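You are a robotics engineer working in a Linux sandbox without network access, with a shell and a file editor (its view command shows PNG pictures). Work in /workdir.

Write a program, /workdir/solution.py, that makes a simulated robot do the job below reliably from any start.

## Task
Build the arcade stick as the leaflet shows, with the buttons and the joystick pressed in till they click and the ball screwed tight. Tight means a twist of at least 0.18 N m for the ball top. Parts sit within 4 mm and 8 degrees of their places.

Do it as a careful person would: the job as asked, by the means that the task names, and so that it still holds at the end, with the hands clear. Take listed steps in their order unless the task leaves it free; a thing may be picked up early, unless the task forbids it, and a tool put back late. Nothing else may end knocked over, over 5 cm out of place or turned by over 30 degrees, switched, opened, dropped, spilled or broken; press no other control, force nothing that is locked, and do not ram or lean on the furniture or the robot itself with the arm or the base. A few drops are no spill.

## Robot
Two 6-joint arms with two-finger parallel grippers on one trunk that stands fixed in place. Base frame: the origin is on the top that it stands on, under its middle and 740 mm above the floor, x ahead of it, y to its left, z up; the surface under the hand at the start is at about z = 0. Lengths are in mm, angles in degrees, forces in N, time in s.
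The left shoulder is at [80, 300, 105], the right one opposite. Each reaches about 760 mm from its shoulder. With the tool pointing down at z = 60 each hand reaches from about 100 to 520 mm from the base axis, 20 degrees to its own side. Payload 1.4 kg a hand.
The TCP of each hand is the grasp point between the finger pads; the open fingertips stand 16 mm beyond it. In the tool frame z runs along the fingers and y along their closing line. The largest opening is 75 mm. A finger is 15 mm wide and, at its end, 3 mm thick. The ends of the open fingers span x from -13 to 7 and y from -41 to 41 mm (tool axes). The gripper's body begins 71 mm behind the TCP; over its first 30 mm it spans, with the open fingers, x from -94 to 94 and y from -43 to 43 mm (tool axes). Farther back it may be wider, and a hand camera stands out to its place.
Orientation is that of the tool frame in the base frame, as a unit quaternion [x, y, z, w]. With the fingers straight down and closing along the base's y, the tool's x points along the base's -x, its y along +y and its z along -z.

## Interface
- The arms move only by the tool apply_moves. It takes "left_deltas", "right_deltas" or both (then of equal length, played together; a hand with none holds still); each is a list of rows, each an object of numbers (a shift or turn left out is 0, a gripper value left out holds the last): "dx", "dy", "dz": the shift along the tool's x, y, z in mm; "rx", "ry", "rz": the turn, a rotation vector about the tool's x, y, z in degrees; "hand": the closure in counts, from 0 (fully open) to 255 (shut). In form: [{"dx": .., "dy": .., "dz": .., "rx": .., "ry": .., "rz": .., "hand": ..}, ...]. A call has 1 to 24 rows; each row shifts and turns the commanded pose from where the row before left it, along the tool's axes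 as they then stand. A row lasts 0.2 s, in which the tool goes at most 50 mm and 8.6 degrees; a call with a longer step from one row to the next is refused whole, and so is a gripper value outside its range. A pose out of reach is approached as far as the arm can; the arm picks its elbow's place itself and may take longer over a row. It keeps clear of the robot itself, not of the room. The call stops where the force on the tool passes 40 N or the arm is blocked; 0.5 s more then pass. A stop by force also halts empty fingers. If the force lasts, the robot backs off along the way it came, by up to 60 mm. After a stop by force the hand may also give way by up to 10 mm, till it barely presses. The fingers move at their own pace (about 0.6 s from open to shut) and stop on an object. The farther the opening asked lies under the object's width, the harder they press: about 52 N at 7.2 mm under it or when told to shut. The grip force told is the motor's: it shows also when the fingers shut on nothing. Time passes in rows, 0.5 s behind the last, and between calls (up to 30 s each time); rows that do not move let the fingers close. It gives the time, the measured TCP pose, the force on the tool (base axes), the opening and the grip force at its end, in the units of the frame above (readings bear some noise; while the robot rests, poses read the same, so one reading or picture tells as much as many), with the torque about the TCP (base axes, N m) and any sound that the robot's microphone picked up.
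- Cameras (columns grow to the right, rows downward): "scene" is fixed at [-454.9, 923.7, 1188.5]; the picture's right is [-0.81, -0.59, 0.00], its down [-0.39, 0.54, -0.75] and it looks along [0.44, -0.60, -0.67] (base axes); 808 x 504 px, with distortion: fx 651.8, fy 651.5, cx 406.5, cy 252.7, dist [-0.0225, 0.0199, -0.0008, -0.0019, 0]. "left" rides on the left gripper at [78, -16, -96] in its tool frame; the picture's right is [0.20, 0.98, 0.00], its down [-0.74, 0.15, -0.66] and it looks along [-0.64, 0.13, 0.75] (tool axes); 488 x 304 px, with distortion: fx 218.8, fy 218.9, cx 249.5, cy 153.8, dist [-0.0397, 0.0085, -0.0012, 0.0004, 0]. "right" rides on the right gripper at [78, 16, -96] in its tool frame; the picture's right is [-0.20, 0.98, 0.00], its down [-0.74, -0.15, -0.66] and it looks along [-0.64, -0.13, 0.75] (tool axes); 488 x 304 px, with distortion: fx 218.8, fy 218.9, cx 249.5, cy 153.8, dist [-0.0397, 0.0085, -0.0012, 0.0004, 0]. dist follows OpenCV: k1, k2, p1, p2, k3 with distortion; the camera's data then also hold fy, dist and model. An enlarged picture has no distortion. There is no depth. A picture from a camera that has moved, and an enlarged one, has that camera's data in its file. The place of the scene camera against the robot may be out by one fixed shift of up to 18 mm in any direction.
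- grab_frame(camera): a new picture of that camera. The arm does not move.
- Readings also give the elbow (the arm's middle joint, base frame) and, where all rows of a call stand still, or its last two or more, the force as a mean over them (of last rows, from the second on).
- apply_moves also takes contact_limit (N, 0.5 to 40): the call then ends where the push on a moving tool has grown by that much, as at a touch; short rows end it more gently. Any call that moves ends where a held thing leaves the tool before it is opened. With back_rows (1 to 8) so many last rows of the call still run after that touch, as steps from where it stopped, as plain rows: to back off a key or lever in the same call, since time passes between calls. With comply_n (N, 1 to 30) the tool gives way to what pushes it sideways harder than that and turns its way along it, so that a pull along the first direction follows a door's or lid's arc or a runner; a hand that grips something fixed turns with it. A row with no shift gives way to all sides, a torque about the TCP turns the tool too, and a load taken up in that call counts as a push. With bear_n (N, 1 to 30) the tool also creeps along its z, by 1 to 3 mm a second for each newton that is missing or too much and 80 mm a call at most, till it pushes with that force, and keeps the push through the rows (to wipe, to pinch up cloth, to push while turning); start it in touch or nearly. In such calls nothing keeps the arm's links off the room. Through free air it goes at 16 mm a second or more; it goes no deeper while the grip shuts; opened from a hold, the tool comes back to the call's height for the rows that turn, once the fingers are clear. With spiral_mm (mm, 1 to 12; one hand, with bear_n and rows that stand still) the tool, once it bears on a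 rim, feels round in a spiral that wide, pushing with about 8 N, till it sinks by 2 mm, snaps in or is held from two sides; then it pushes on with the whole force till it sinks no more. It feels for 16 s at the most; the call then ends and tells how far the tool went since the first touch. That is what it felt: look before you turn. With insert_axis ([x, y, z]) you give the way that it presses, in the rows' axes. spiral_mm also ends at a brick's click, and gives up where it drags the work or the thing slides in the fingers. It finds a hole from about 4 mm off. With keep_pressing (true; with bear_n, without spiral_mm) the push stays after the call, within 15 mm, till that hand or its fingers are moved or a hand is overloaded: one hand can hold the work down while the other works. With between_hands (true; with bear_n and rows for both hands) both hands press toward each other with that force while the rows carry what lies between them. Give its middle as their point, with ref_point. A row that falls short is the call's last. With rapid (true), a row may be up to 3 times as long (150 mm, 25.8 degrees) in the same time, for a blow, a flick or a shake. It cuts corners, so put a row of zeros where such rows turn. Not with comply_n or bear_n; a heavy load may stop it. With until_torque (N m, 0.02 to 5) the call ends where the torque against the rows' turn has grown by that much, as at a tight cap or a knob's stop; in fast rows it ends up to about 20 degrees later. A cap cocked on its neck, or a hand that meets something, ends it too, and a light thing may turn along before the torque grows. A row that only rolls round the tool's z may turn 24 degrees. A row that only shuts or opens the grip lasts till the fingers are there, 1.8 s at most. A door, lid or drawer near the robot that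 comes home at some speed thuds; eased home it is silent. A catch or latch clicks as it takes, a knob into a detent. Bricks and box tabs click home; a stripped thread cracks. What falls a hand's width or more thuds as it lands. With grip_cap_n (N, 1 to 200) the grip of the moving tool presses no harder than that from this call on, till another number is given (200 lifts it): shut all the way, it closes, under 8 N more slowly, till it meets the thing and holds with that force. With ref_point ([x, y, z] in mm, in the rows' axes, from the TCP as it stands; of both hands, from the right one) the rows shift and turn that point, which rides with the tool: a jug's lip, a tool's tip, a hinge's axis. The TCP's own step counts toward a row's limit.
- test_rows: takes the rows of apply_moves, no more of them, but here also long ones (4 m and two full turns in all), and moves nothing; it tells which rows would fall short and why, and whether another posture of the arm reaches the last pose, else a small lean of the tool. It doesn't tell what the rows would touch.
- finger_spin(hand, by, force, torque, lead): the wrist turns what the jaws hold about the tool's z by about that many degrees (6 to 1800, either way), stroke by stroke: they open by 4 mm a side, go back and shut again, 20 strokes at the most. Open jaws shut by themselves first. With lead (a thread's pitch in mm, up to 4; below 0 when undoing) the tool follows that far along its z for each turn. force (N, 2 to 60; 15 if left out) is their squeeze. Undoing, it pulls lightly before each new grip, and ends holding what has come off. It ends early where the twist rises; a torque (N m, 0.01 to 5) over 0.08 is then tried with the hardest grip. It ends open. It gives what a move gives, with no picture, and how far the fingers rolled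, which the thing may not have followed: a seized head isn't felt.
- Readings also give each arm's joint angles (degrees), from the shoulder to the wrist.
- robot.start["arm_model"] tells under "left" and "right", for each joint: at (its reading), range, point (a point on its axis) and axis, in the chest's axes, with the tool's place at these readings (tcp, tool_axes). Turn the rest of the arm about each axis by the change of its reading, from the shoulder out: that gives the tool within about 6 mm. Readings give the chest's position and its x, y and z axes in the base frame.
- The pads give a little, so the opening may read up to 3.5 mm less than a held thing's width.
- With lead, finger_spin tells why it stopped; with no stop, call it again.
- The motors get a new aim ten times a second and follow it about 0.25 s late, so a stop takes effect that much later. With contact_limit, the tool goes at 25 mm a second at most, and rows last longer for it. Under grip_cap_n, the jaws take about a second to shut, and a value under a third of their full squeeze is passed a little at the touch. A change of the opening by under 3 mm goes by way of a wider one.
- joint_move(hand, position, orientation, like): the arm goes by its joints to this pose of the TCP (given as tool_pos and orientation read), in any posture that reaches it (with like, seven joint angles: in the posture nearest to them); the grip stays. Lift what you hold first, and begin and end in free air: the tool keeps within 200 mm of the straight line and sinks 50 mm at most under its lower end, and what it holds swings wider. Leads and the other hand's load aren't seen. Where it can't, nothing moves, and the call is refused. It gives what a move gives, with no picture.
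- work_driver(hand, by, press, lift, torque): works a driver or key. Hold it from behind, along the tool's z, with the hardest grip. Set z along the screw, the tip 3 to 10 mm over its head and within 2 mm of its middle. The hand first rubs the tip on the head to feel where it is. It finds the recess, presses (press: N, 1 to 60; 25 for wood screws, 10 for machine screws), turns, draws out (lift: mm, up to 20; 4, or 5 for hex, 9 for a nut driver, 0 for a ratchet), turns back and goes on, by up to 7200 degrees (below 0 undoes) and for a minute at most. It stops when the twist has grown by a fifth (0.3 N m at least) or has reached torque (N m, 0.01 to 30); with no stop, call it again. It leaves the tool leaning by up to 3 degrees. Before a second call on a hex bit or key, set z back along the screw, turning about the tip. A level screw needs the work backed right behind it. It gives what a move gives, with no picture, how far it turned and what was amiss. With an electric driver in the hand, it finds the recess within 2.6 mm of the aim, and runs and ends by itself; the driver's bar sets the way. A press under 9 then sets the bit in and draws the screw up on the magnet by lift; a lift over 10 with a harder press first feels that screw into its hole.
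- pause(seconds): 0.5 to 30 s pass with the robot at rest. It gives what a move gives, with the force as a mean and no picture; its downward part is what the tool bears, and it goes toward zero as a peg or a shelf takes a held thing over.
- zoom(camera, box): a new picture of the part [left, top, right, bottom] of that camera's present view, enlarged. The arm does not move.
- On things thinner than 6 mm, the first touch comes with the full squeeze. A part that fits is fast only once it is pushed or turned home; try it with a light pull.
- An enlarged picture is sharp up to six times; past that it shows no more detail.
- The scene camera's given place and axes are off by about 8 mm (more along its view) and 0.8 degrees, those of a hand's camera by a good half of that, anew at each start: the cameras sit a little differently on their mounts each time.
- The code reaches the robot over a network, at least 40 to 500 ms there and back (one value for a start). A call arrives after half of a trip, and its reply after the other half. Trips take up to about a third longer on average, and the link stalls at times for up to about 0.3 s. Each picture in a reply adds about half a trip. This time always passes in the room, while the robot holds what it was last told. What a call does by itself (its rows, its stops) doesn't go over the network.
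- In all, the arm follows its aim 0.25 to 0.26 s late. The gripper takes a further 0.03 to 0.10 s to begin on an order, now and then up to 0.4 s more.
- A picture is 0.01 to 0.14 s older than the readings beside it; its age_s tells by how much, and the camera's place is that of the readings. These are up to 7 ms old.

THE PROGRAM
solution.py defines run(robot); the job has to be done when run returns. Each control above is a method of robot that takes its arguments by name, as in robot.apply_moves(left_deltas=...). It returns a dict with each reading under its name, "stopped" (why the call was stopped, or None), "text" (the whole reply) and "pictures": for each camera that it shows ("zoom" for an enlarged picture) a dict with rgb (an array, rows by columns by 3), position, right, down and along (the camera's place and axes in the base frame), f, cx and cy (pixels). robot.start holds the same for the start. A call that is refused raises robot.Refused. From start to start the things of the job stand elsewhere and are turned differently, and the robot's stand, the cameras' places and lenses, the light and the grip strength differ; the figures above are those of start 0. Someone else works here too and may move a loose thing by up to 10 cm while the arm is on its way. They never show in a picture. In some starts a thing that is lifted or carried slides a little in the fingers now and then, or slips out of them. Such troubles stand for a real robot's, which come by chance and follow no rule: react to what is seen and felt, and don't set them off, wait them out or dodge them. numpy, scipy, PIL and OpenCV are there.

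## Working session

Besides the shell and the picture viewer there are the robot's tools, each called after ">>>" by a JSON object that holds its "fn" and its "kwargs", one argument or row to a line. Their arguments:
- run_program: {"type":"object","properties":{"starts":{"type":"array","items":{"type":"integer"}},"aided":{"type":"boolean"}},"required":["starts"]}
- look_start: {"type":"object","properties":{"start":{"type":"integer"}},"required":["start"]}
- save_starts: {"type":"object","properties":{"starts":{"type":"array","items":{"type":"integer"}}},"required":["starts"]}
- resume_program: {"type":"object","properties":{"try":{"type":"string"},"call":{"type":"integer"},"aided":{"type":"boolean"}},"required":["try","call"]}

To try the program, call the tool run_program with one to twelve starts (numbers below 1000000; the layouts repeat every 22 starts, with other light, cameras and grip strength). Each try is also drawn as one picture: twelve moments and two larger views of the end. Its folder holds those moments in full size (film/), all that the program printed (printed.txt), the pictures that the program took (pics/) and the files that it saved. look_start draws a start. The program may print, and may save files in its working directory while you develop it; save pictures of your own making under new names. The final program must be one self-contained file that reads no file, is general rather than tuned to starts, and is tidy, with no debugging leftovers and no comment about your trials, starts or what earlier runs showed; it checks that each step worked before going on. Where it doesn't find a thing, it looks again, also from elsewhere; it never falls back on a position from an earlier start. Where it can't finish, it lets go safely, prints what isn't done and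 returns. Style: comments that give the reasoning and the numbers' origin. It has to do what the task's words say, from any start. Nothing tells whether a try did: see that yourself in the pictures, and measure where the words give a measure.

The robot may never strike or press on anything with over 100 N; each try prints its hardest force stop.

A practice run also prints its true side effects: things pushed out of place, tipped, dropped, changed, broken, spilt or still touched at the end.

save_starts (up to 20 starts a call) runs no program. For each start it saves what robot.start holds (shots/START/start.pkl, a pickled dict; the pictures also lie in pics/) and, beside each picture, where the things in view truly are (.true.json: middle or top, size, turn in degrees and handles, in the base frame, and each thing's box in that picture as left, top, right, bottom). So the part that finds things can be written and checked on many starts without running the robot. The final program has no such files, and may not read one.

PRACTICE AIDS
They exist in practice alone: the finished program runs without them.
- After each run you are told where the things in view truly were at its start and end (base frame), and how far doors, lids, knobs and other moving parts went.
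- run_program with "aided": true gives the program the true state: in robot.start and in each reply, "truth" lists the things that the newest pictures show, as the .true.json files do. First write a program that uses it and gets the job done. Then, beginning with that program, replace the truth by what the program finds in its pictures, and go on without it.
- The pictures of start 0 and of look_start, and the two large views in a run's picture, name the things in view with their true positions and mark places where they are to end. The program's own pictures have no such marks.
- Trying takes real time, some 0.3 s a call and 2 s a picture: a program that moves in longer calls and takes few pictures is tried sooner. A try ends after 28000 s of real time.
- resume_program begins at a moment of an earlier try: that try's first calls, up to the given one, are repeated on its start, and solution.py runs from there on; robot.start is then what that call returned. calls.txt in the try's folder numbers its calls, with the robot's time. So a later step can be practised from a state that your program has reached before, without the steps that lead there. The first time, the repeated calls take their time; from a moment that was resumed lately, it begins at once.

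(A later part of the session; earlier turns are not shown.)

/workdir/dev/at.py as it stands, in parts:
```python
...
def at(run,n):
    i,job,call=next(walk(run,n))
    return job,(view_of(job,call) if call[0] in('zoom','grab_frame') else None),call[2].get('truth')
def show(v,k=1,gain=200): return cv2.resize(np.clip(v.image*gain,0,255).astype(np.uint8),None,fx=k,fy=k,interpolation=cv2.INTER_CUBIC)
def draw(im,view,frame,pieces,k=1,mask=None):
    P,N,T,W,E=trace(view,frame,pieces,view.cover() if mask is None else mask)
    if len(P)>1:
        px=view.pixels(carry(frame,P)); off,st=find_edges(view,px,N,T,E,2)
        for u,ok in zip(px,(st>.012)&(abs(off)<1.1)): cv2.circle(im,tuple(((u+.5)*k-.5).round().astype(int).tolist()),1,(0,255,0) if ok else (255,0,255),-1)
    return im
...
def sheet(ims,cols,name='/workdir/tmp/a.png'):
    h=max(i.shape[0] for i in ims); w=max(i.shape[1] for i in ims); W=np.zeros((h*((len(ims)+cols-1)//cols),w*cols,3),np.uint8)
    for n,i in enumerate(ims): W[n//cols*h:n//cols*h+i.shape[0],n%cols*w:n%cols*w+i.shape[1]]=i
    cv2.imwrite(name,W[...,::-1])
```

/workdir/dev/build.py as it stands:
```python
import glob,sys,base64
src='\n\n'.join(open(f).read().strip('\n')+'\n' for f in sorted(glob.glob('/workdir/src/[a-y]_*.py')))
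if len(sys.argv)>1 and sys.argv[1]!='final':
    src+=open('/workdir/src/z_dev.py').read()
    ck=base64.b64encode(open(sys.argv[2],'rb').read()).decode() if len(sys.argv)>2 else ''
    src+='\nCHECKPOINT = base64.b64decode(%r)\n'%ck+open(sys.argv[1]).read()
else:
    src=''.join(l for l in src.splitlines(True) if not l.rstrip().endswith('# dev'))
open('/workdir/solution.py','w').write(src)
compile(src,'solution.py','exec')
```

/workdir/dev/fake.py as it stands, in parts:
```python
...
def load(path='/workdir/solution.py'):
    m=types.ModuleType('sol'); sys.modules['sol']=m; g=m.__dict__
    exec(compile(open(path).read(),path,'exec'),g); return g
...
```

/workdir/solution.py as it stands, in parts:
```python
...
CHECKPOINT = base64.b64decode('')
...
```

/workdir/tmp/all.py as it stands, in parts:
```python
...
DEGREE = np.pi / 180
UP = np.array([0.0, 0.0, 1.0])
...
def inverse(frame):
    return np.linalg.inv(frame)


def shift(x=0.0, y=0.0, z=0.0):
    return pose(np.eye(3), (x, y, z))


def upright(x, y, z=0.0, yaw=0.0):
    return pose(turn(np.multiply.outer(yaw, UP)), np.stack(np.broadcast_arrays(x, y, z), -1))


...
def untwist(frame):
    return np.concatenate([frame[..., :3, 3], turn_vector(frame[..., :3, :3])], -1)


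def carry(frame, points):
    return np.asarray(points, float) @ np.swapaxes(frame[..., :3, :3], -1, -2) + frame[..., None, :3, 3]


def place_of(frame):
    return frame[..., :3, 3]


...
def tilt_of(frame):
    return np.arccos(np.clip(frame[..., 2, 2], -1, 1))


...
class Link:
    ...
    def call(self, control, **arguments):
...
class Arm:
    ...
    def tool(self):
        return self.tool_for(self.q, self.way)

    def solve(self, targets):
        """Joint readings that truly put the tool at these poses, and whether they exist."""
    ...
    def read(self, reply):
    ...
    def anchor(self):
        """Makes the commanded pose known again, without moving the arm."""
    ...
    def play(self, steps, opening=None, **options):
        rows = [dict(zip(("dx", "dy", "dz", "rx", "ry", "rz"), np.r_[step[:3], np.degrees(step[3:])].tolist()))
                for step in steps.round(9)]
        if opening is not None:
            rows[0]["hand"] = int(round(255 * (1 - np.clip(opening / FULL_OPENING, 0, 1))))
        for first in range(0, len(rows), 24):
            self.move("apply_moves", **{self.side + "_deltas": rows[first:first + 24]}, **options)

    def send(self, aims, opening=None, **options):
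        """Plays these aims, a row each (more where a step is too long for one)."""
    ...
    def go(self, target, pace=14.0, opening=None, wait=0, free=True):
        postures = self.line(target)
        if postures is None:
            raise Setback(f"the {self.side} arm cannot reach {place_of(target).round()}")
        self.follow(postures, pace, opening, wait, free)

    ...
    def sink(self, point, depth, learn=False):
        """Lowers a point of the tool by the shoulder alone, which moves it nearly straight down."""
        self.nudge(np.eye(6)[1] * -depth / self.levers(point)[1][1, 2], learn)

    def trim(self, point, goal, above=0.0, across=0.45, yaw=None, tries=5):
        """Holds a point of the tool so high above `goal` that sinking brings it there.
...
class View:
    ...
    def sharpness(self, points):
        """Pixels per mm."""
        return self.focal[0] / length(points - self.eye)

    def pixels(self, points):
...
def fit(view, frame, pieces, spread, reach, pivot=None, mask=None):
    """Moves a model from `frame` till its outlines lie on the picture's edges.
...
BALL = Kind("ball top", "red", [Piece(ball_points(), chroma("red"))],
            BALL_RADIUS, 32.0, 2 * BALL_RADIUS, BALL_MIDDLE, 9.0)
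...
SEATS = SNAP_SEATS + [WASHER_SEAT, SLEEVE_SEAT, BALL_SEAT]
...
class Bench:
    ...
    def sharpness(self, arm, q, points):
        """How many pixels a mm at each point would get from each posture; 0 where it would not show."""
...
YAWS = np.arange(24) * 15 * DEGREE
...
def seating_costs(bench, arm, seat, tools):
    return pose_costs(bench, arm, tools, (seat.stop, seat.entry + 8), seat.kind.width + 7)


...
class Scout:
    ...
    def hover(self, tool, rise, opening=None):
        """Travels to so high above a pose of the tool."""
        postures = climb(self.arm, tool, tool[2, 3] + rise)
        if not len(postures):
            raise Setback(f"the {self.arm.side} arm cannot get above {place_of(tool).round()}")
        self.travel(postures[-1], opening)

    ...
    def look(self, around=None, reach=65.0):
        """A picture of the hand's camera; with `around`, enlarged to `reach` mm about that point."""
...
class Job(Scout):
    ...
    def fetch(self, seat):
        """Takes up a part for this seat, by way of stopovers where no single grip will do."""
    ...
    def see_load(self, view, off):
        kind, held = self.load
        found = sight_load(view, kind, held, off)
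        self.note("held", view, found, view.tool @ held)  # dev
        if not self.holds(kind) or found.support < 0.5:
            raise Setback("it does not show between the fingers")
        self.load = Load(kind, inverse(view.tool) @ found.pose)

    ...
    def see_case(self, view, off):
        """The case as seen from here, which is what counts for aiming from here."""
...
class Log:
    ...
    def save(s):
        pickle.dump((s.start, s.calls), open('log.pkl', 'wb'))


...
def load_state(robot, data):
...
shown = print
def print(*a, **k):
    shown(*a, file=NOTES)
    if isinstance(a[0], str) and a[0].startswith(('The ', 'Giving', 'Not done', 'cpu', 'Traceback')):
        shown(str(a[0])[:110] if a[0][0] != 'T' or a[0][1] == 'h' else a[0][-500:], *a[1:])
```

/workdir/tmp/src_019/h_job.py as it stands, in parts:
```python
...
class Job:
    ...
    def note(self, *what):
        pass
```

View /workdir/tmp/a.png

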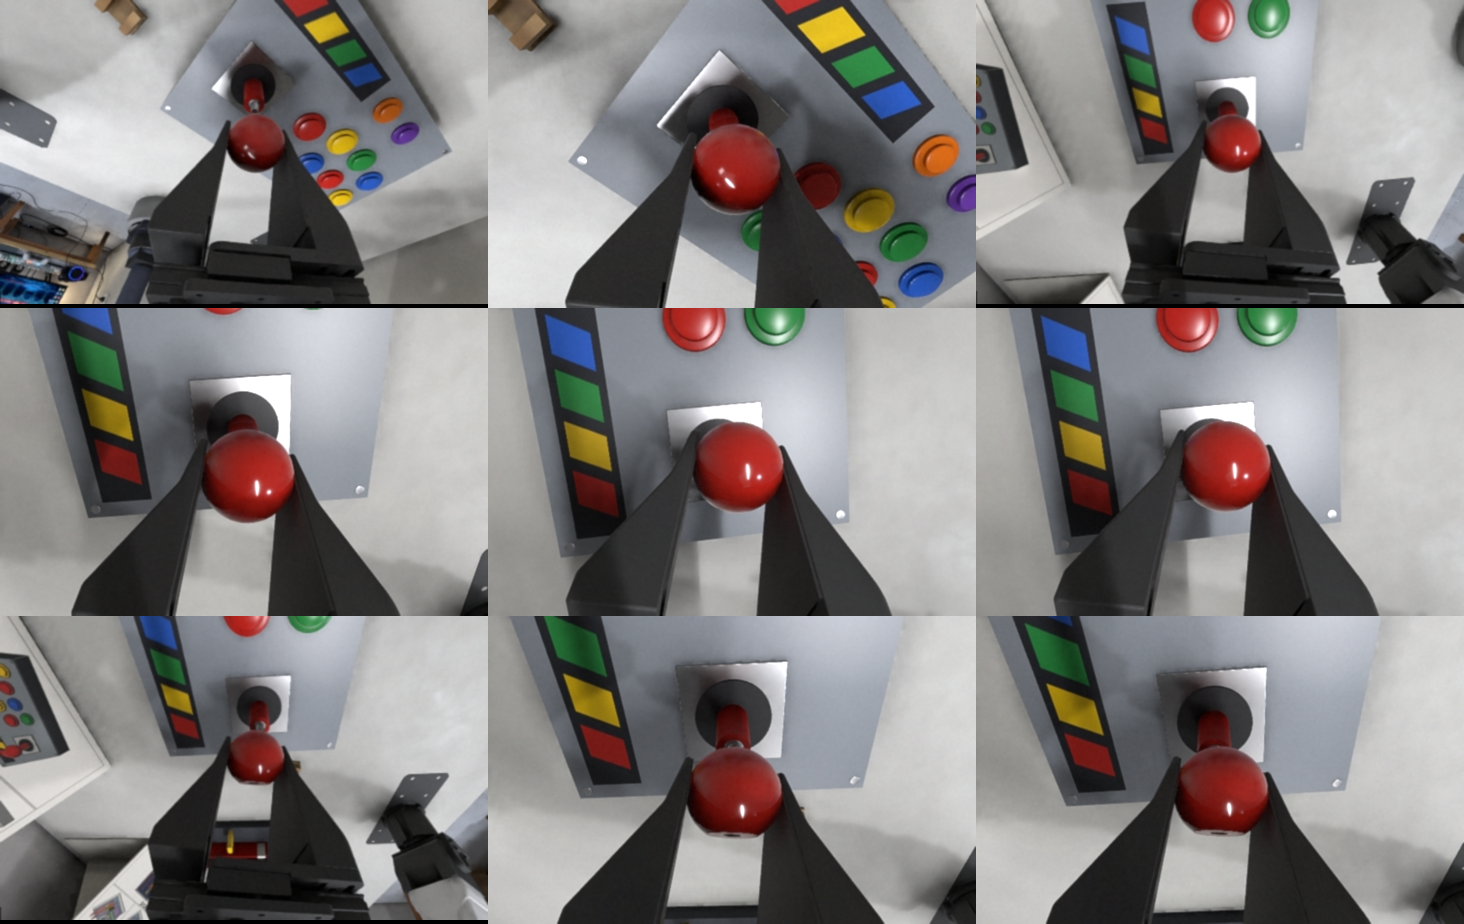

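```bash
cd /workdir; cat > tmp/v1.py <<'E'
exec(open('/workdir/dev/at.py').read())
ims=[]
job,v,tr=at('026_start89',449)
held=None
for n in (451,453,457,459,469,480):
    job,v,tr=at('026_start89',n)
    t=[x for x in (tr or []) if 'ball' in x['name']][0]
    if held is None:
        c=place_of(v.tool@shift(z=7)); held=inverse(v.tool)@upright(*(c-14.5*UP))
    fr=v.tool@held
    piv=v.tool@shift(z=7)
    f=fit(v,fr,BALL.pieces,[3,.5,3,1e-4,1e-4,1e-4],4*v.sharpness(place_of(piv)),piv)
    c=carry(inverse(v.tool)@f.pose,[[0,0,14.5]])[0]
    shown(n,'sup',round(f.support,2),f.count,'centre in tool',c,'opening',v.opening,'true',t['centre'],t['tilt'],'mine',carry(f.pose,[[0,0,16]])[0], round(tilt_of(f.pose)/DEGREE))
    k=4; im=draw(show(v,k),v,f.pose,BALL.pieces,k)
    p=((v.pixels(place_of(piv)[None])[0]+.5)*k).astype(int)
    ims.append(im[p[1]-230:p[1]+230,p[0]-240:p[0]+240])
sheet(ims,3)
E
python3 tmp/v1.py
```

```text
451 sup 0.65 20 centre in tool [-2.25  1.13  9.79] opening 32.8 true [314.0, 62.0, 138.0] 0 mine [310.75  57.1  130.18] 0
453 sup 0.41 22 centre in tool [-1.45  1.05  8.33] opening 32.8 true [315.0, 61.0, 121.0] 13 mine [313.21  57.17 114.92] 14
457 sup 0.63 19 centre in tool [-0.96  0.64  6.21] opening 32.8 true [317.0, 60.0, 135.0] 14 mine [315.22  61.12 130.96] 14
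459 sup 0.65 36 centre in tool [0.34 0.36 4.51] opening 32.8 true [317.0, 59.0, 125.0] 14 mine [315.73  58.75 122.53] 14
469 sup 0.81 43 centre in tool [0.32 0.61 4.46] opening 32.8 true [312.0, 61.0, 122.0] 31 mine [310.07  60.81 118.72] 31
480 sup 0.83 44 centre in tool [0.23 0.65 4.59] opening 32.8 true [314.0, 61.0, 123.0] 31 mine [311.49  59.88 119.73] 31
```

View /workdir/tmp/a.png

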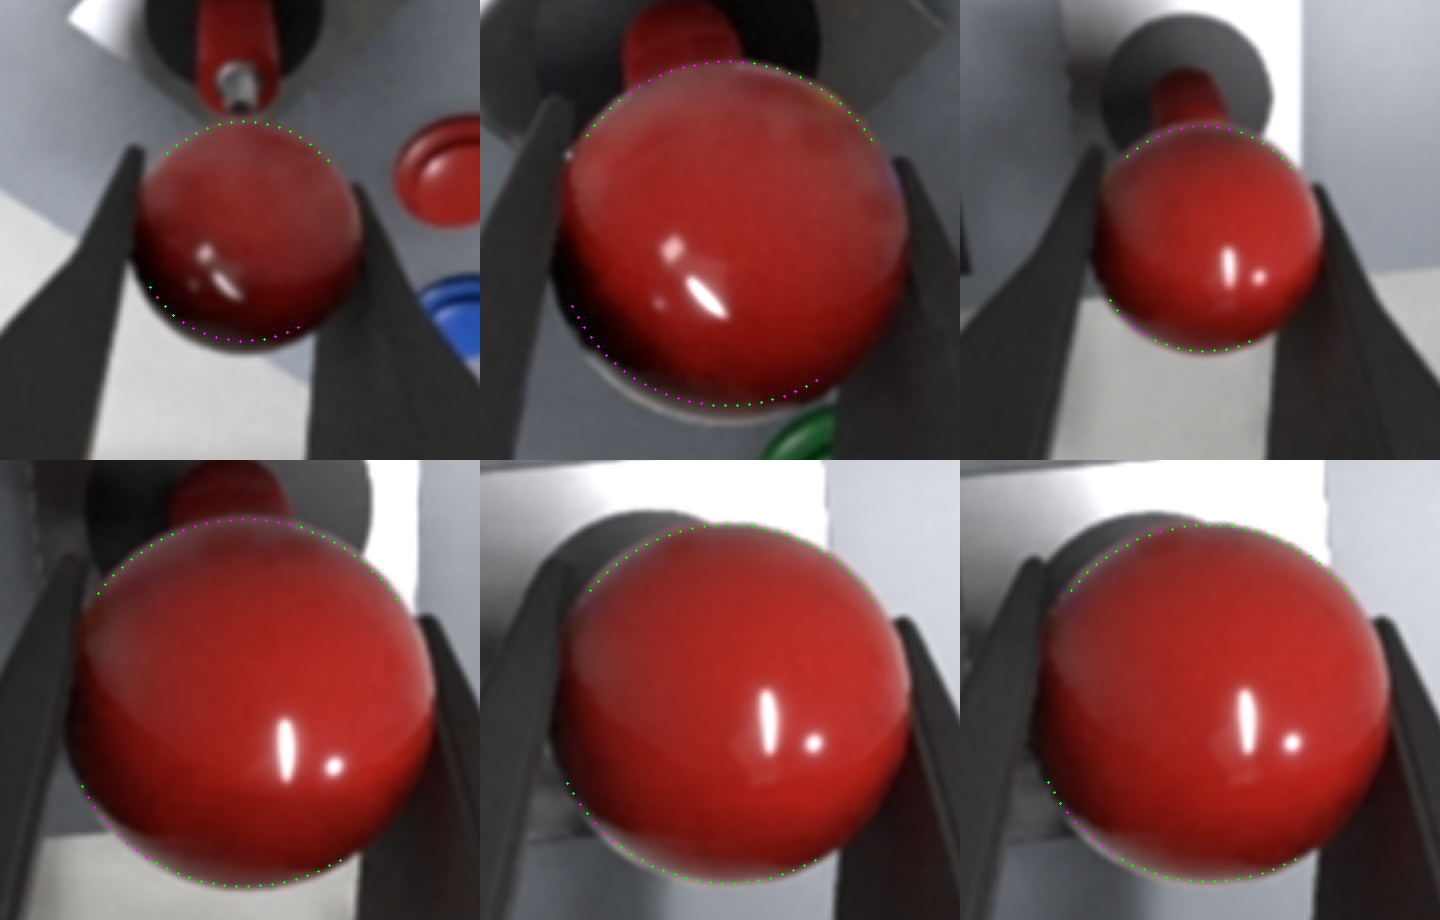

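```bash
cd /workdir; cat > dev/m6.py <<'E'
def line_up(job, seat, home, dither):
    arm = job.arm
    case = job.bench.case
    arm.go(case @ home @ shift(z=seat.entry + 5) @ inverse(job.load.held), 8.0)
    view = job.look(place_of(arm.tool @ job.load.held))
    job.see_load(view, 2)
    case = job.see_case(view, 3)
    foot = place_of(job.load.held)
    offset = lambda: untwist(inverse(case @ home) @ arm.tool @ job.load.held)
    arm.trim(foot, carry(case @ home, [dither + seat.rim * UP])[0], seat.entry + 3.5 - seat.rim, 0.7)
    job.note("trimmed", offset())
    return foot, offset


def truth(job, word):
    r = job.link.call('grab_frame', camera=job.arm.side)
    print('      true', [(t['centre'], t['tilt']) for t in r.get('truth', []) if word in t['name']], [(t['centre'], t['yaw']) for t in r.get('truth', []) if 'case' in t['name']])


def sweep(job, foot, offset, seat, size, headings):
    arm = job.arm
    here, levers = arm.levers(foot)
    base = arm.aim.copy()
    aims = []
    for h in headings:
        step = np.zeros(6)
        step[[1, 3, 4]] = np.linalg.solve(levers[[1, 3, 4]].T, size * np.array([np.cos(h), np.sin(h), 0]))
        step[1] = 0
        aims += [base + s * step for s in (0.5, 1, 0.33, -0.33, -1, -0.5)]
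    arm.send(aims + [base])


def run(robot):
    robot = Log(robot); now = robot.start
    try:
        job, _ = load_state(robot, CHECKPOINT)
        job.arm.read(now)
        seat = SEATS[job.bench.done]; word = seat.kind.name.split()[-1].replace('top', 'ball')
        job.fetch(seat)
        arm, bench = job.arm, job.bench
        homes = upright(*seat.place, YAWS)
        costs = seating_costs(bench, arm, seat, bench.case @ homes @ inverse(job.load.held))
        home = homes[costs.argmin()]
        job.hover(bench.case @ home @ inverse(job.load.held), seat.entry + 20)
        view = job.look(); job.see_load(view, 4); job.see_case(view, 5)
        for trial in range(8):
            print('=== trial', trial)
            a = trial * 2.4
            foot, offset = line_up(job, seat, home, 0.8 * np.array([np.cos(a), np.sin(a), 0]))
            arm.sink(foot, offset()[2] - seat.rim - 1)
            job.note('on stud', offset())
            arm.sink(foot, offset()[2] - seat.rim + 4)
            job.note('on rim', offset())
            if offset()[2] > seat.rim - 3:
                if trial % 2:
                    try:
                        arm.play(np.zeros((3, 6)), spiral_mm=3, bear_n=2)
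                    except Setback as e:
                        print(e)
                    job.note('spiral', offset()); arm.anchor()
                else:
                    for k in range(3):
                        sweep(job, foot, offset, seat, 8, np.radians([0, 90, 45, 135]) + k * 0.4)
                        job.note('swept', offset())
                        if offset()[2] < seat.rim - 3: break
            truth(job, word)
            arm.bias = np.zeros(6)
            arm.sink(foot, offset()[2] - seat.entry - 6)
            job.note('up', offset())
    except Exception:
        print(traceback.format_exc())
    finally:
        robot.save()
E
python3 dev/build.py dev/m6.py runs/026_start89/ck_0322_seat.bin
```

```text
(no output)
```

>>> {"fn": "resume_program", "kwargs": {
  "try": "026_start89",
  "call": 322,
  "aided": true
}}

```text
start 89: the program ran to its end; ended at 714 s after 126 calls; force stops 0; side effects: stick washer is still touched; picture: runs/027_start89/film.png
truly, at the start (base frame, mm): arcade stick case middle [325.0, -27.0, 26.0], turned -89.0 degrees; dust washer middle [271.0, 185.0, 15.0], turned -100.0 degrees; shaft sleeve middle [202.0, -115.0, 16.0], turned -12.0 degrees; joystick unit middle [464.0, 199.0, 37.0], turned -131.0 degrees; ball top middle [113.0, 170.0, 16.0], turned 3.0 degrees; red arcade button middle [477.0, -5.0, 15.0], turned -49.0 degrees; yellow arcade button middle [264.0, -240.0, 15.0], turned 35.0 degrees; green arcade button middle [323.0, -270.0, 15.0], turned 97.0 degrees; blue arcade button middle [471.0, -268.0, 15.0], turned 3.0 degrees; green arcade button middle [206.0, -342.0, 15.0], turned -6.0 degrees; blue arcade button middle [413.0, -243.0, 15.0], turned 156.0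 degrees; red arcade button middle [479.0, -126.0, 15.0], turned 96.0 degrees; yellow arcade button middle [426.0, -356.0, 15.0], turned -169.0 degrees; small orange button middle [145.0, -28.0, 15.0], turned 26.0 degrees; small purple button middle [488.0, 67.0, 15.0], turned -170.0 degrees; boot stick middle [367.0, 319.0, 29.0], turned -90.0 degrees
truly, at the end (base frame, mm): arcade stick case middle [325.0, -27.0, 26.0], turned -89.0 degrees; dust washer middle [315.0, 60.0, 104.0], turned 20.0 degrees; shaft sleeve middle [202.0, -115.0, 16.0], turned -12.0 degrees; joystick unit middle [314.0, 61.0, 61.0], turned -179.0 degrees; ball top middle [113.0, 170.0, 16.0], turned 3.0 degrees; red arcade button middle [290.0, -96.0, 45.0], turned 132.0 degrees; yellow arcade button middle [334.0, -54.0, 45.0], turned 139.0 degrees; green arcade button middle [334.0, -96.0, 45.0], turned 112.0 degrees; blue arcade button middle [290.0, -54.0, 45.0], turned -27.0 degrees; green arcade button middle [277.0, -13.0, 45.0], turned 34.0 degrees; blue arcade button middle [323.0, -138.0, 45.0], turned -160.0 degrees; red arcade button middle [321.0, -12.0, 45.0], turned -72.0 degrees; yellow arcade button middle [279.0, -139.0, 45.0], turned -139.0 degrees; small orange button middle [386.0, -53.0, 45.0], turned -93.0 degrees; small purple button middle [386.0, -95.0, 45.0], turned 42.0 degrees; washer rest middle [271.0, 185.0, 7.0], turned -100.0 degrees
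```

```bash
cd /workdir; cut -c1-230 runs/027_start89/notes.txt | grep -v " case \["
```

```text
   0.0 [322] --- dust washer left 6.2 True [271.6 183.4  15. ] pitch 0 tilt 0
 521.2 [326] seen [-0.2  0.4 -1.3] [ 0.2 -0.5 -1.3] 2.3 0.89
 527.0 [328] gripped [ 0.6 -1.1  0.4 -0.1 -0.1 -0. ] 38.2 F [ 0.2 -0.6  2.1]
 532.3 [330] held 1.00 n 39 [-0.3 -0.   0.5  0.2 -0.3  0. ]
=== trial 0
 534.3 [332] held 0.87 n 53 [-0.3 -0.2  0.6 -0.2 -0.  -0. ]
 540.4 [338] trimmed [ 0.1  0.1 47.5 -0.5 -0.8  0.1] F [ 0.  -0.1 -0.1]
 542.4 [340] on stud [ 0.9  0.4 34.2  0.4 -3.   0.1] F [-0.6  0.6  0.7]
 544.3 [342] on rim [ 1.1  0.6 33.2  0.5 -3.2  0.1] F [-1.1  0.8  3.2]
 550.5 [344] swept [ 0.9  0.6 33.1  0.6 -3.2  0.1] F [0.2 0.5 2.7]
 556.8 [346] swept [ 0.8  0.7 32.8  0.7 -3.3  0.1] F [-0.9  0.5  2.9]
 563.1 [348] swept [ 0.7  0.7 32.7  0.7 -3.3  0.1] F [-0.8  1.1  2.5]
      true [([313.0, 61.0, 88.0], 4), ([271.0, 185.0, 7.0], 0)] [([325.0, -27.0, 26.0], -89.0)]
 565.2 [351] up [-0.1  0.8 47.7 -0.3 -0.8  0.1] F [ 0.7 -0.7 -0.6]
=== trial 1
 566.2 [353] held 0.97 n 59 [ 0.1  0.2 -0.4  0.5 -0.1 -0. ]
 566.2 [353] trimmed [-0.5  0.8 47.7 -0.3 -0.9 -0. ] F [ 2.6 -2.1  1.2]
 568.5 [355] on stud [ 0.   1.  34.6  0.6 -3.1 -0. ] F [-1.   1.1  0.1]
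 570.4 [357] on rim [ 0.2  1.3 32.7  0.7 -3.4 -0.1] F [-2.1  1.3  2.4]
   [358] apply_moves: the left tool went since the first touch: [-0.3, -1.0, 0.1]
 587.8 [358] spiral [-1.   0.5 32.5  1.4 -5.6 -0.2] F [-0.7  1.9  4. ]
      true [([312.0, 59.0, 88.0], 6), ([271.0, 185.0, 7.0], 0)] [([325.0, -27.0, 26.0], -89.0)]
 590.8 [362] up [-0.9  1.6 48.   0.5 -3.4 -0.3] F [ 0.8 -0.5 -0.4]
=== trial 2
 592.5 [364] held 0.89 n 54 [ 0.   0.1  0.   0.1 -0.4 -0. ]
 602.4 [374] trimmed [-0.4 -1.4 46.3 -1.1 -0.9 -0.3] F [ 0.6 -0.3  0. ]
 604.4 [376] on stud [-0.1 -1.2 37.1 -0.4 -2.4 -0.3] F [-1.1  1.   0.4]
 606.3 [378] on rim [ 0.1 -0.8 32.2 -0.  -3.2 -0.3] F [-1.1  1.3  2.2]
 612.5 [380] swept [ 0.2 -0.4 30.   0.3 -3.5 -0.3] F [-2.1  1.3  0. ]
      true [([314.0, 61.0, 86.0], 4), ([271.0, 185.0, 7.0], 0)] [([325.0, -27.0, 26.0], -89.0)]
 614.7 [383] up [-0.7 -0.5 48.7 -1.  -0.5 -0.3] F [ 0.8 -0.3 -0.6]
=== trial 3
 615.8 [385] held 0.95 n 58 [ 0.   0.1 -0.1  0.  -0.2  0. ]
 617.9 [387] trimmed [-0.6  1.1 48.1 -0.2 -0.4 -0.3] F [-1.4  0.8 -0.2]
 619.9 [389] on stud [ 0.2  1.1 33.5  0.8 -2.7 -0.3] F [-1.7  1.1 -0.2]
 621.8 [391] on rim [-0.   1.1 32.6  0.8 -2.9 -0.3] F [-1.6  1.1  2.6]
   [392] apply_moves: the left tool went since the first touch: [-0.4, -0.7, 0.1]
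 639.0 [392] spiral [-0.2  1.2 32.6  0.7 -4.9 -0.7] F [-0.3  1.9  3.9]
      true [([312.0, 59.0, 88.0], 5), ([271.0, 185.0, 7.0], 0)] [([325.0, -27.0, 26.0], -89.0)]
 642.0 [396] up [-0.3  1.6 47.9 -0.3 -2.7 -0.8] F [ 1.3 -0.7  0. ]
=== trial 4
 643.8 [398] held 0.87 n 52 [-0.  -0.1  0.1 -0.  -0.4  0. ]
 643.8 [398] trimmed [-1.   0.2 47.1 -0.1 -0.5 -0.1] F [ 2.3 -2.   1.4]
 646.0 [400] on stud [-0.1  0.6 33.8  0.8 -2.6 -0.1] F [-2.  1.  0.]
 647.9 [402] on rim [-0.   0.6 32.5  0.9 -2.8 -0.1] F [-1.9  1.3  2.6]
 654.2 [404] swept [-0.4  1.  32.4  1.  -2.8 -0.1] F [-2.2  0.4  1.9]
 660.4 [406] swept [-0.5  1.2 32.4  1.2 -2.8 -0.1] F [-2.5  0.5  1.9]
 666.7 [408] swept [-0.7  1.5 32.3  1.1 -2.8 -0.1] F [-0.5  1.4  2.9]
      true [([313.0, 59.0, 88.0], 3), ([271.0, 185.0, 7.0], 0)] [([325.0, -27.0, 26.0], -89.0)]
 668.8 [411] up [-1.5  1.7 48.3  0.2 -0.2 -0.1] F [ 1.6 -0.7 -0.2]
=== trial 5
 669.9 [413] held 0.90 n 55 [ 0.   0.  -0.1  0.3 -0.4 -0. ]
 672.0 [415] trimmed [ 0.3 -0.8 47.6 -0.8 -0.7 -0. ] F [ 0.4 -0.4  0.2]
 674.0 [417] on stud [ 0.6 -0.6 34.   0.2 -2.9 -0. ] F [-0.9  0.4 -0.1]
 676.0 [419] on rim [ 0.9 -0.4 29.1  0.5 -3.7 -0. ] F [-1.5  0.9  0.1]
      true [([314.0, 62.0, 85.0], 4), ([271.0, 185.0, 7.0], 0)] [([325.0, -27.0, 26.0], -89.0)]
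 678.1 [422] up [-0.  -0.6 48.4 -0.8 -0.5 -0. ] F [ 1.1 -0.7 -0.4]
=== trial 6
 679.1 [424] held 0.89 n 54 [ 0. -0. -0. -0.  0.  0.]
 681.3 [426] trimmed [-0.5  0.4 48.1 -0.1 -0.3  0. ] F [-1.3  0.8  0. ]
 683.3 [428] on stud [ 0.1  0.6 33.6  1.  -2.7  0.1] F [-1.   0.8 -0.1]
 685.2 [430] on rim [ 0.1  0.6 32.6  1.  -2.8  0. ] F [-1.1  0.7  3. ]
 691.5 [432] swept [-0.1  1.  32.7  1.2 -2.8  0.1] F [-0.9  0.9  2.7]
 697.7 [434] swept [-0.4  1.5 32.6  1.4 -2.8  0.1] F [-1.2  0.3  2.9]
 704.0 [436] swept [-0.6  1.5 32.4  1.4 -2.8  0.1] F [0.9 0.9 4.4]
      true [([313.0, 59.0, 88.0], 3), ([271.0, 185.0, 7.0], 0)] [([325.0, -27.0, 26.0], -89.0)]
 706.1 [439] up [-1.3  1.8 48.1  0.5 -0.3  0. ] F [ 1.4 -0.9 -0.5]
=== trial 7
 707.1 [441] held 0.90 n 55 [-0.  -0.   0.1  0.1 -0.3 -0. ]
 707.1 [441] trimmed [-0.7 -0.8 47.4 -0.2 -0.4  0.2] F [-0.6 -0.3 -1.8]
 709.4 [443] on stud [ 0.  -0.4 33.7  0.8 -2.7  0.2] F [-1.6  0.6 -0.1]
 711.3 [445] on rim [ 0.5 -0.1 29.   1.2 -3.5  0.2] F [-1.4  0.8  0.2]
      true [([314.0, 61.0, 84.0], 4), ([271.0, 185.0, 7.0], 0)] [([325.0, -27.0, 26.0], -89.0)]
 713.5 [448] up [-0.7 -0.4 48.3 -0.2 -0.3  0.1] F [ 1.6 -0.9 -0.2]
```

```bash
cd /workdir; sed -n 160,337p src/e_find.py
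```

```text
def colour_mask(view, colour):
    """The pixels that clearly have this colour, and next to them the faint ones of rims and shaded sides."""
    hue, saturation, value = cv2.split(cv2.cvtColor(view.image, cv2.COLOR_RGB2HSV))
    # Red, orange and yellow lie 22 degrees apart; the others have more room.
    off = np.abs(wrap(hue - HUES[colour], 360)) - (10 if HUES[colour] < 60 else 20)
    clear = (off < 0) & (saturation > 0.4) & (saturation * value > 0.09)
    own = np.ptp(COLOURS[colour]) / max(COLOURS[colour])
    faint = (off < 5) & (saturation > 0.22 * own) & (saturation * value > 0.025)
    return faint & cv2.dilate(clear.astype(np.uint8), np.ones((11, 11), np.uint8))


def silhouette(view, frame, pieces):
    mask = np.zeros(view.size[::-1], np.uint8)
    for piece in pieces:
        corners = np.clip(view.hull(carry(frame, piece.points))[1], -9999, 9999)
        cv2.fillConvexPoly(mask, (corners * 8).round().astype(np.int32), 1, shift=3)
    return mask


def shown_share(view, frame, pieces, mask):
    points = carry(frame, np.vstack([piece.points for piece in pieces]))
    return view.shows(points, mask).mean()


def refit(view, kind, frame, mask, off=8.0):
    """Fits a resting part that may be so far off.

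    Its height and tilt are kept, since what it rests on tells them better than a picture does.
    """
    middle = middle_of(kind, frame)
    turning = 8 * DEGREE if kind is JOYSTICK or abs(frame[2, 2]) < 0.9 else 1e-4
    found = fit(view, frame, kind.pieces, [off, off, 1.5, 0.5 * DEGREE, 0.5 * DEGREE, turning],
                max(2.0, 0.9 * off * view.sharpness(middle)), shift(*middle), mask)
    ray = middle_of(kind, found.pose) - view.eye
    spot = view.eye + ray * (middle[2] - view.eye[2]) / ray[2]
    return found._replace(pose=upright(*spot, yaw_of(found.pose @ inverse(frame))) @ shift(*-middle) @ frame)


def sight_load(view, kind, held, off):
    """Fits the part between the fingers.  They centre it, but it can slide and swing between the pads."""
    pivot = view.tool @ shift(z=16 - kind.below)
    spread = [2, 0.5, 2, 1 * DEGREE, 3 * DEGREE, 2 * DEGREE if kind is JOYSTICK else 1e-4]

    def attempt(step):
        guess = pivot @ twist(step) @ inverse(pivot) @ view.tool @ held
        return fit(view, guess, kind.pieces, spread, off * view.sharpness(place_of(pivot)), pivot)

    found = attempt(np.zeros(6))
    if found.support < 0.75:
        slid = block((-5, 0, 5), (0,), (-3, 3, 9), (0,), np.array([-15, 0, 15]) * DEGREE, (0,))
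        found = max(found, *map(attempt, slid), key=lambda each: each.support)
    return found


def explain_blob(view, blob, centre, kinds, tumbled, floor, mask):
    """Which of these parts, resting how, a patch of colour is: (kind, pose) or None."""
    def overlap(kind, frame):
        shape = silhouette(view, frame, kind.pieces) & (1 - mask)
        return np.count_nonzero(shape & blob) / max(np.count_nonzero(shape | blob), 1)

    def judge(kind, guess):
        found = refit(view, kind, guess, mask)
        share = overlap(kind, found.pose)
        good = share > 0.78 and found.support > 0.6 and shown_share(view, found.pose, kind.pieces, mask) > 0.7
        return good * (2.4 * share + 0.6 * found.support), kind, found.pose

    options = [judge(kind, resting(kind, view.on_plane(centre, floor + kind.height / 2)[0])) for kind in kinds]
    if max(option[0] for option in options) < 2.8:
        for kind in tumbled.intersection(kinds):
            for tilt, height in kind.fallen:
                middle = view.on_plane(centre, floor + height)[0]
                guesses = [resting(kind, middle, yaw, tilt) for yaw in np.arange(12 if tilt < 3 else 1) * 30 * DEGREE]
                shares = np.array([overlap(kind, guess) for guess in guesses])
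                # Parts mostly stand, so a fallen one has to fit clearly better.
                options += [(score - 0.1, *rest) for score, *rest in
                            (judge(kind, guesses[i]) for i in np.argsort(-shares)[:3] if shares[i] > 0.6)]
    score, kind, frame = max(options, key=lambda option: option[0])
    return (kind, frame) if score > 0 else None


def find_coloured(view, wanted, tumbled, floor, mask):
    """The coloured parts that rest at this height, as (kind, pose); the `tumbled` kinds may have fallen over."""
    found = []
    for colour in COLOURS:
        kinds = [kind for kind in KINDS if kind in wanted and kind.colour == colour]
        if not kinds:
            continue
        count, labels, stats, centres = cv2.connectedComponentsWithStats(colour_mask(view, colour) & (1 - mask))
        for label in range(1, count):
            scale = view.focal[0] / max(view.depth(view.on_plane(centres[label], floor + 16)[0]), 1)
            # In square mm: from the sleeve seen end on to a button that the picture's corner stretches.
            if scale > 0.4 and 150 < stats[label, cv2.CC_STAT_AREA] / scale ** 2 < 4000:
                blob = cv2.morphologyEx((labels == label).astype(np.uint8), cv2.MORPH_CLOSE, np.ones((5, 5), np.uint8))
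                found.append(explain_blob(view, blob, centres[label], kinds, tumbled, floor, mask))
    return [each for each in found if each]


def find_outline(view, outlines, z, mask):
    """Where on a level plane edges run along one of these closed outlines: (place, its number).

    Only the edges' directions count, not which side is lighter: their angles are doubled.
    """
    cell, half = 2.5, 18
    grid = grid_around(view.eye[:2] + 150 * unit(view.camera[:2, 2]), 300, cell)
    image, seen = from_above(view, grid, z, mask)
    slope = np.einsum("kij,k->ij", np.gradient(image.mean(2)), [1, 1j])
    field = seen * slope ** 2 / (np.abs(slope) ** 2 + 0.008 ** 2)
    field = np.pad(np.dstack([field.real, field.imag]).astype(np.float32), ((half, half), (half, half), (0, 0)))
    scores = []
    for outline in outlines:
        points = outline[:, 0] + 1j * outline[:, 1]
        sides = np.roll(points, -1) - points
        marks = points[:, None] + sides[:, None] * np.linspace(0.1, 0.9, 240 // len(points))
        pattern = np.zeros((2 * half + 1,) * 2, complex)
        cells = tuple((axis / cell).round().astype(int) + half for axis in (marks.real, marks.imag))
        np.add.at(pattern, cells, -(sides / np.abs(sides))[:, None] ** 2 / marks.size)
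        scores.append(cv2.matchTemplate(field, np.dstack([pattern.real, pattern.imag]).astype(np.float32), cv2.TM_CCORR))
    scores = np.array(scores)
    # A lone corner scores a half.
    return [(grid[i, j], scores[:, i, j].argmax()) for i, j in peaks(scores.max(0), 3, 8) if scores[:, i, j].max() > 0.5]


def surface(view, frame, points, mask):
    """The colours at these points of a part, where they show."""
    points = carry(frame, points)
    return sample(view.image, view.pixels(points))[view.shows(points, mask)]


def is_joystick(view, found, mask):
    """Its plate is evenly grey; the few points behind the shaft are left out."""
    plate = surface(view, found.pose, np.vstack([ring(14, PLATE_TOP), ring(22, PLATE_TOP)]), mask)
    if found.support < 0.72 or len(plate) < 70:
        return False
    low, high = np.percentile(plate.mean(1), [15, 85])
    return low > 0.2 and high < 1.25 * low and np.median(np.ptp(plate, axis=1)) < 0.12


def is_washer(view, found, mask):
    """It is a black ring on a lighter ground."""
    face, ground = (surface(view, found.pose, ring(radius, 2), mask) for radius in (13, 25))
    if found.support < 0.8 or len(face) < 36 or len(ground) < 24:
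        return False
    return np.percentile(face.max(1), 90) < min(0.45, 0.7 * np.median(ground.max(1)))


def find_joysticks(view, floor, mask):
    yaws = np.arange(12) * 7.5 * DEGREE
    squares = [carry(upright(0, 0, 0, yaw), ring(27 * np.sqrt(2), 0, 8)[1::2]) for yaw in yaws]
    fits = [refit(view, JOYSTICK, upright(*spot, floor, yaws[number]), mask, 4)
            for spot, number in find_outline(view, squares, floor + PLATE_TOP, mask)]
    return [(JOYSTICK, found.pose) for found in fits if is_joystick(view, found, mask)]


def find_washers(view, floors, mask):
    """The washer's apparent size tells on which of these heights it lies."""
    washers = []
    for spot, _ in find_outline(view, [ring(20)], np.mean(floors) + 2, mask):
        guess = upright(*spot, np.mean(floors))
        free = fit(view, guess, WASHER.pieces, [15, 15, 15, 0.5 * DEGREE, 0.5 * DEGREE, 1e-4], 4, mask=mask).pose
        floor = min(floors, key=lambda z: abs(z - free[2, 3]))
        found = refit(view, WASHER, upright(*view.on_plane(view.pixels(place_of(free)), floor)[0]), mask, 2)
        if abs(free[2, 3] - floor) < 15 and is_washer(view, found, mask):
            washers.append((WASHER, found.pose))
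    return washers


STAND_YAWS = np.arange(24) * 7.5 * DEGREE


def stand_hints(view, washer, mask):
    """For each of STAND_YAWS, how well the wood that shows under the washer fits a stand turned that way."""
    red, _, blue = np.moveaxis(view.image, -1, 0)
    # Wood has half as much blue as red; the table and the shadows on it are grey.
    wood = np.clip(((red - blue) / (red + 0.05) - 0.2) / 0.15, -1, 1)
    wood *= (1 - mask) & (1 - silhouette(view, washer, WASHER.pieces))
    shapes = [silhouette(view, upright(*washer[:2, 3], 0, yaw), [Piece(STAND, None)]) for yaw in STAND_YAWS]
    return np.array([wood[shape > 0].sum() for shape in shapes])
```

```bash
cd /workdir; cat src/g_bench.py; ls runs
```

```text
# ---------------------------------------------------------------- what is known of the bench

# From this many pixels a mm on, a picture tells a red button from the ball and a standing
# part from a fallen one.
SURE = 0.9


@dataclass(eq=False)
class Part:
    """A loose part, and how sharp the picture was that it is known from."""
    kind: Kind
    frame: np.ndarray
    sharpness: float

    @property
    def middle(self):
        return middle_of(self.kind, self.frame)

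    @property
    def fallen(self):
        return tilt_of(self.frame) > 45 * DEGREE

    @property
    def bodies(self):
        return [carry(self.frame, piece.points) for piece in self.kind.pieces]

    @property
    def on_stand(self):
        return self.kind is WASHER and abs(self.frame[2, 3] - STAND_HEIGHT) < 1


def as_seen(view, kind, frame):
    """From within 20 degrees of straight above, the red button and the ball have the same outline."""
    middle = middle_of(kind, frame)
    alike = kind in (BALL, BUTTONS["red"]) and unit(view.eye - middle)[2] > np.cos(20 * DEGREE)
    return Part(kind, frame, SURE / 3 if alike else view.sharpness(middle))


class Bench:
    def __init__(self, arms):
        self.arms = arms
        self.case, self.case_known = None, False
        self.leaflet = None
        self.filled = 0         # so many seats hold their parts, fastened or not
        self.done = 0           # so many of those have been made fast and checked
        self.loose = []
        self.stand = None       # the pose of the washer's stand
        self.stand_hints = 0    # what the pictures so far tell of how it is turned
        self.tumbled = set()    # the kinds of which a part has fallen
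        self.shunned = []       # arms and poses of their tools in which a step has failed
        self.looks_due = 8      # how many looks to spend on parts that are missing but not needed yet
        # Spots of the table, and for each the chance that a part there is still unnoticed.
        self.spots = block(np.arange(0, 641, 40), np.arange(-880, 481, 40), (15,))
        self.unnoticed = np.ones(len(self.spots))
        # The wall on the right leaves room for the arm as it starts, and for the parts.
        self.wall = min(arms[1].base[1] - 145, np.vstack(arm_bodies(arms[1], arms[1].q))[:, 1].min() - 5)

    def other(self, arm):
        return self.arms[1 - self.arms.index(arm)]

    def parts(self, kind):
        return [part for part in self.loose if part.kind is kind]

    def complete(self):
        wanted = [seat.kind for seat in SEATS[self.filled:]]
        return all(len(self.parts(kind)) == wanted.count(kind) for kind in KINDS)

    def seated(self):
        return [Part(seat.kind, self.case @ shift(*seat.place), SURE) for seat in SEATS[:self.filled]]

    # ---- room

    def floor(self, point):
        """The height of what lies under a point: the table or the case."""
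        return CASE_HEIGHT * (np.abs(carry(inverse(self.case), [point])[0, :2]) < CASE_HALF).all()

    def leaflets(self, out):
        """Where the leaflets are or may be, given that there is room for a part at the point `out`.

        They stand at least 480 mm out.  Only this job's leaflet is measured; a part as far out
        stands 70 mm or more beside those of other jobs, which are on the left.
        """
        def board(frame, *ys):
            return solid(frame, (0, FAR), ys, (0, LEAFLET_HEIGHT))

        if self.leaflet is None:
            return [board(leaning(max(480, out[0] + 25)), -FAR, FAR)]
        left = max(self.leaflet[1, 3] + LEAFLET_HALF, out[1] + 70 if out[0] + 25 > 480 else -FAR)
        return [board(self.leaflet @ shift(x=-3), -LEAFLET_HALF - 2, LEAFLET_HALF + 2),
                board(leaning(max(540, out[0] + 25)), -FAR, FAR), board(leaning(480), left, FAR)]

    def solids(self, arm, out=np.zeros(3), without=None):
        """All that this arm has to keep clear of on a way out to the point `out`, the other arm parked."""
        other = self.other(arm)
        found = arm_solids(other, parked(other)) + foot_solids(other) + [
            solid(np.eye(4), (-FAR, FAR), (-FAR, self.wall), (-FAR, FAR)),
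            post(np.eye(4), 50, 0, 48), rod((0, 0, 30), (-164, 0, 534), 24)]   # the mast between the arms
        found += [] if self.stand is None else [post(self.stand, 22, 0, STAND_HEIGHT)]
        found += self.leaflets(out if self.case is not None else np.zeros(3))
        if self.case is not None:
            found.append(solid(self.case, *np.outer(CASE_HALF, (-1, 1)), (-CASE_HEIGHT, 0)))
            for part in self.loose + self.seated():
                found += part_solids(part.kind, part.frame) if part is not without else []
        return found

    def free_spots(self, kind, without=None):
        """Spots of the table that were seen and have room for this part and the fingers."""
        solids = self.solids(self.arms[0], without=without) + foot_solids(self.arms[0])
        room = gap(np.pad(self.spots, ((0, 0), (0, 1)))[:, None], solids)
        return self.spots[(room > min(kind.radius + 28, 59)) & (self.unnoticed < 0.3) & (self.spots[:, 0] > 120)]

    # ---- what a look would show

    def sharpness(self, arm, q, points):
        """How many pixels a mm at each point would get from each posture; 0 where it would not show."""
        view, cameras = View(arm.link.start["pictures"][arm.side], arm), arm.tool_for(q) @ arm.mount
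        local = carry(inverse(cameras), points)
        pixels = local[..., :2] / np.maximum(local[..., 2:], 1) * view.focal + view.centre
        shown = view.within(pixels, 20) & (sample(view.cover(margin=10), np.clip(pixels, -9, 9999)) == 0)
        if self.case is not None:
            eyes = place_of(cameras)[:, None]
            crossing = points + (eyes - points) * (CASE_HEIGHT - points[:, 2:]) / (eyes[..., 2:] - points[:, 2:])
            for point in (points, crossing):
                shown &= (points[:, 2] >= CASE_HEIGHT) | (np.abs(carry(inverse(self.case), point)[..., :2]) > CASE_HALF).any(-1)
        return shown * view.focal[0] / length(local)

    def chances(self, arm, q):
        """The chance that a look from each posture notices a part at each spot."""
        return 0.7 * np.clip((self.sharpness(arm, q, self.spots) - 0.35) / 0.35, 0, 1)

    def gains(self, arm, q):
        """How much a look from each posture promises.  The parts are laid out within half a metre of the case."""
        likely = self.unnoticed * np.exp(-(apart(self.spots, place_of(self.case)) / 450) ** 4)
        doubtful = np.reshape([part.middle for part in self.loose if part.sharpness < SURE], (-1, 3))
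        extra = (self.sharpness(arm, q, doubtful) > 0.5).sum(1) if len(doubtful) else 0
        return self.chances(arm, q) @ likely + 1.5 * extra

    def expect_near(self, point, spread):
        self.unnoticed = np.maximum(self.unnoticed, 4 / (1 + (apart(self.spots, point) / spread) ** 2) ** 1.5)

    def lose(self, kind, point, spread):
        self.tumbled.add(kind)
        self.looks_due = 6
        self.expect_near(point, spread)
        for part in self.loose:
            if part.kind.colour == kind.colour:   # it may have been mistaken for another
                part.sharpness = min(part.sharpness, SURE / 2)

    # ---- what a look has shown

    def cover(self, view, *bodies):
        other = self.other(view.arm)
        return view.cover(arm_bodies(other, parked(other)) + list(bodies))

    def sight_case(self, view, mask, off=5.0):
        """The case's pose as this picture shows it, or None.  A case that has been moved is followed."""
        pieces, scale = case_pieces(self.filled, self.done), view.focal[0] / max(130, view.eye[2])
        found = fit(view, self.case, pieces, [off] * 3 + [0.6 * DEGREE] * 3, max(2, off * scale), view.tool, mask)
        clear = shown_share(view, self.case, pieces, mask) > 0.3 and view.sharpness(place_of(self.case)) > 0.55
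        # Moved by one hole's pitch, a third of the case's outlines would still find an edge.
        if found.support < 0.6 or found.count < 80:
            if not clear or found.support >= 0.6:
                return None
            near, found = found.support > 0.45, find_case(view, self.filled, self.done, mask)
            if not found:
                self.case_known &= near
                return None
        seen = upright(*found.pose[:2, 3], CASE_HEIGHT, yaw_of(found.pose))
        moved = untwist(inverse(self.case) @ seen)
        if clear:
            self.case_known = True
            if length(moved[:2]) > 5 or abs(moved[5]) > 1.5 * DEGREE:
                print("dev: case moved", moved * [1, 1, 1, 57, 57, 57], found.support, found.count)  # dev
                self.case = seen
        return found.pose

    def detect(self, view):
        """The loose parts in this picture, as (kind, pose)."""
        wanted = {seat.kind for seat in SEATS[self.filled:]}
        seated = [body for part in self.seated() for body in part.bodies]
        levels = [(0.0, [case_body(self.case)])]
        if self.tumbled & wanted:
            levels.append((CASE_HEIGHT, [carry(self.case, piece.points) for piece in label_pieces()[1:]]))
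        found = []
        for floor, hiding in levels:
            mask = self.cover(view, *seated, *hiding)
            here = find_coloured(view, wanted, self.tumbled, floor, mask)
            here += find_joysticks(view, floor, mask) if JOYSTICK in wanted else []
            here += find_washers(view, (floor,) if floor else (0, STAND_HEIGHT), mask) if WASHER in wanted else []
            for kind, frame in here:
                if kind in (self.tumbled & wanted if floor else wanted) and self.floor(middle_of(kind, frame)) == floor:
                    found.append((kind, frame))
        return found

    def hiding(self, view, part):
        """A mask of all that may be in front of a part."""
        nearer = [other for other in self.loose + self.seated()
                  if length(other.middle - view.eye) < length(part.middle - view.eye) - 15]
        bodies = [body for other in nearer for body in other.bodies]
        return self.cover(view, *bodies, *([] if self.floor(part.middle) else [case_body(self.case)]))

    def recheck(self, view, part):
        """A known part that this picture hasn't turned up for sure: it is fitted anew, or forgotten if it is gone."""
        mask = self.hiding(view, part)
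        if view.sharpness(part.middle) > SURE and shown_share(view, part.frame, part.kind.pieces, mask) > 0.75:
            found = refit(view, part.kind, part.frame, mask, 6)
            if found.support > 0.6:
                part.frame = found.pose
                part.sharpness = max(part.sharpness, as_seen(view, part.kind, part.frame).sharpness)
            else:
                print("dev: gone", part.kind.name, part.middle, found.support)  # dev
                self.loose.remove(part)
                self.expect_near(part.middle, 70)

    def take_in(self, view):
        """Brings what is known up to date with a picture."""
        self.sight_case(view, self.cover(view))
        if not self.case_known:
            return
        found = [as_seen(view, kind, frame) for kind, frame in self.detect(view)]
        for new in found:
            same = [part for part in self.loose if apart(part.middle, new.middle) <= 22]
            if all(new.sharpness > min(part.sharpness, SURE) for part in same):
                self.loose = [part for part in self.loose if part not in same] + [new]
            if new.on_stand:
                self.sight_stand(view, new.frame)
        for part in [part for part in self.loose if part not in found]:
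            self.recheck(view, part)
        self.wall = min([self.wall] + [part.middle[1] - 62 for part in self.loose if not part.fallen])

    def sight_stand(self, view, washer):
        moved = self.stand is None or apart(place_of(self.stand), place_of(washer)) > 22
        hints = stand_hints(view, washer, self.cover(view, case_body(self.case)))
        self.stand_hints = hints + (0 if moved else self.stand_hints)
        self.stand = upright(*washer[:2, 3], 0, STAND_YAWS[self.stand_hints.argmax()])

    def askew(self, part, tools):
        """How far grips on the washer are from closing across its stand.  From 26 degrees on they would take it along."""
        return np.abs(wrap(yaw_of(tools) - yaw_of(self.stand), np.pi)) if part.on_stand else 0.0
002_start1
004_start1
005_start11
005_start7
005_start8
006_start1
007_start1
007_start10
007_start15
008_start7
009_start7
010_start2
011_start1
012_start2
013_start1
014_start1
015_start2
015_start23
016_start1
017_start1
018_start1
019_start1
020_start1
021_start1
022_start44
022_start45
022_start46
022_start47
022_start48
022_start49
022_start50
022_start51
022_start52
022_start53
022_start54
022_start55
023_start50
024_start50
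025_start67
025_start72
025_start75
026_start78
026_start89
026_start94
027_start89
```

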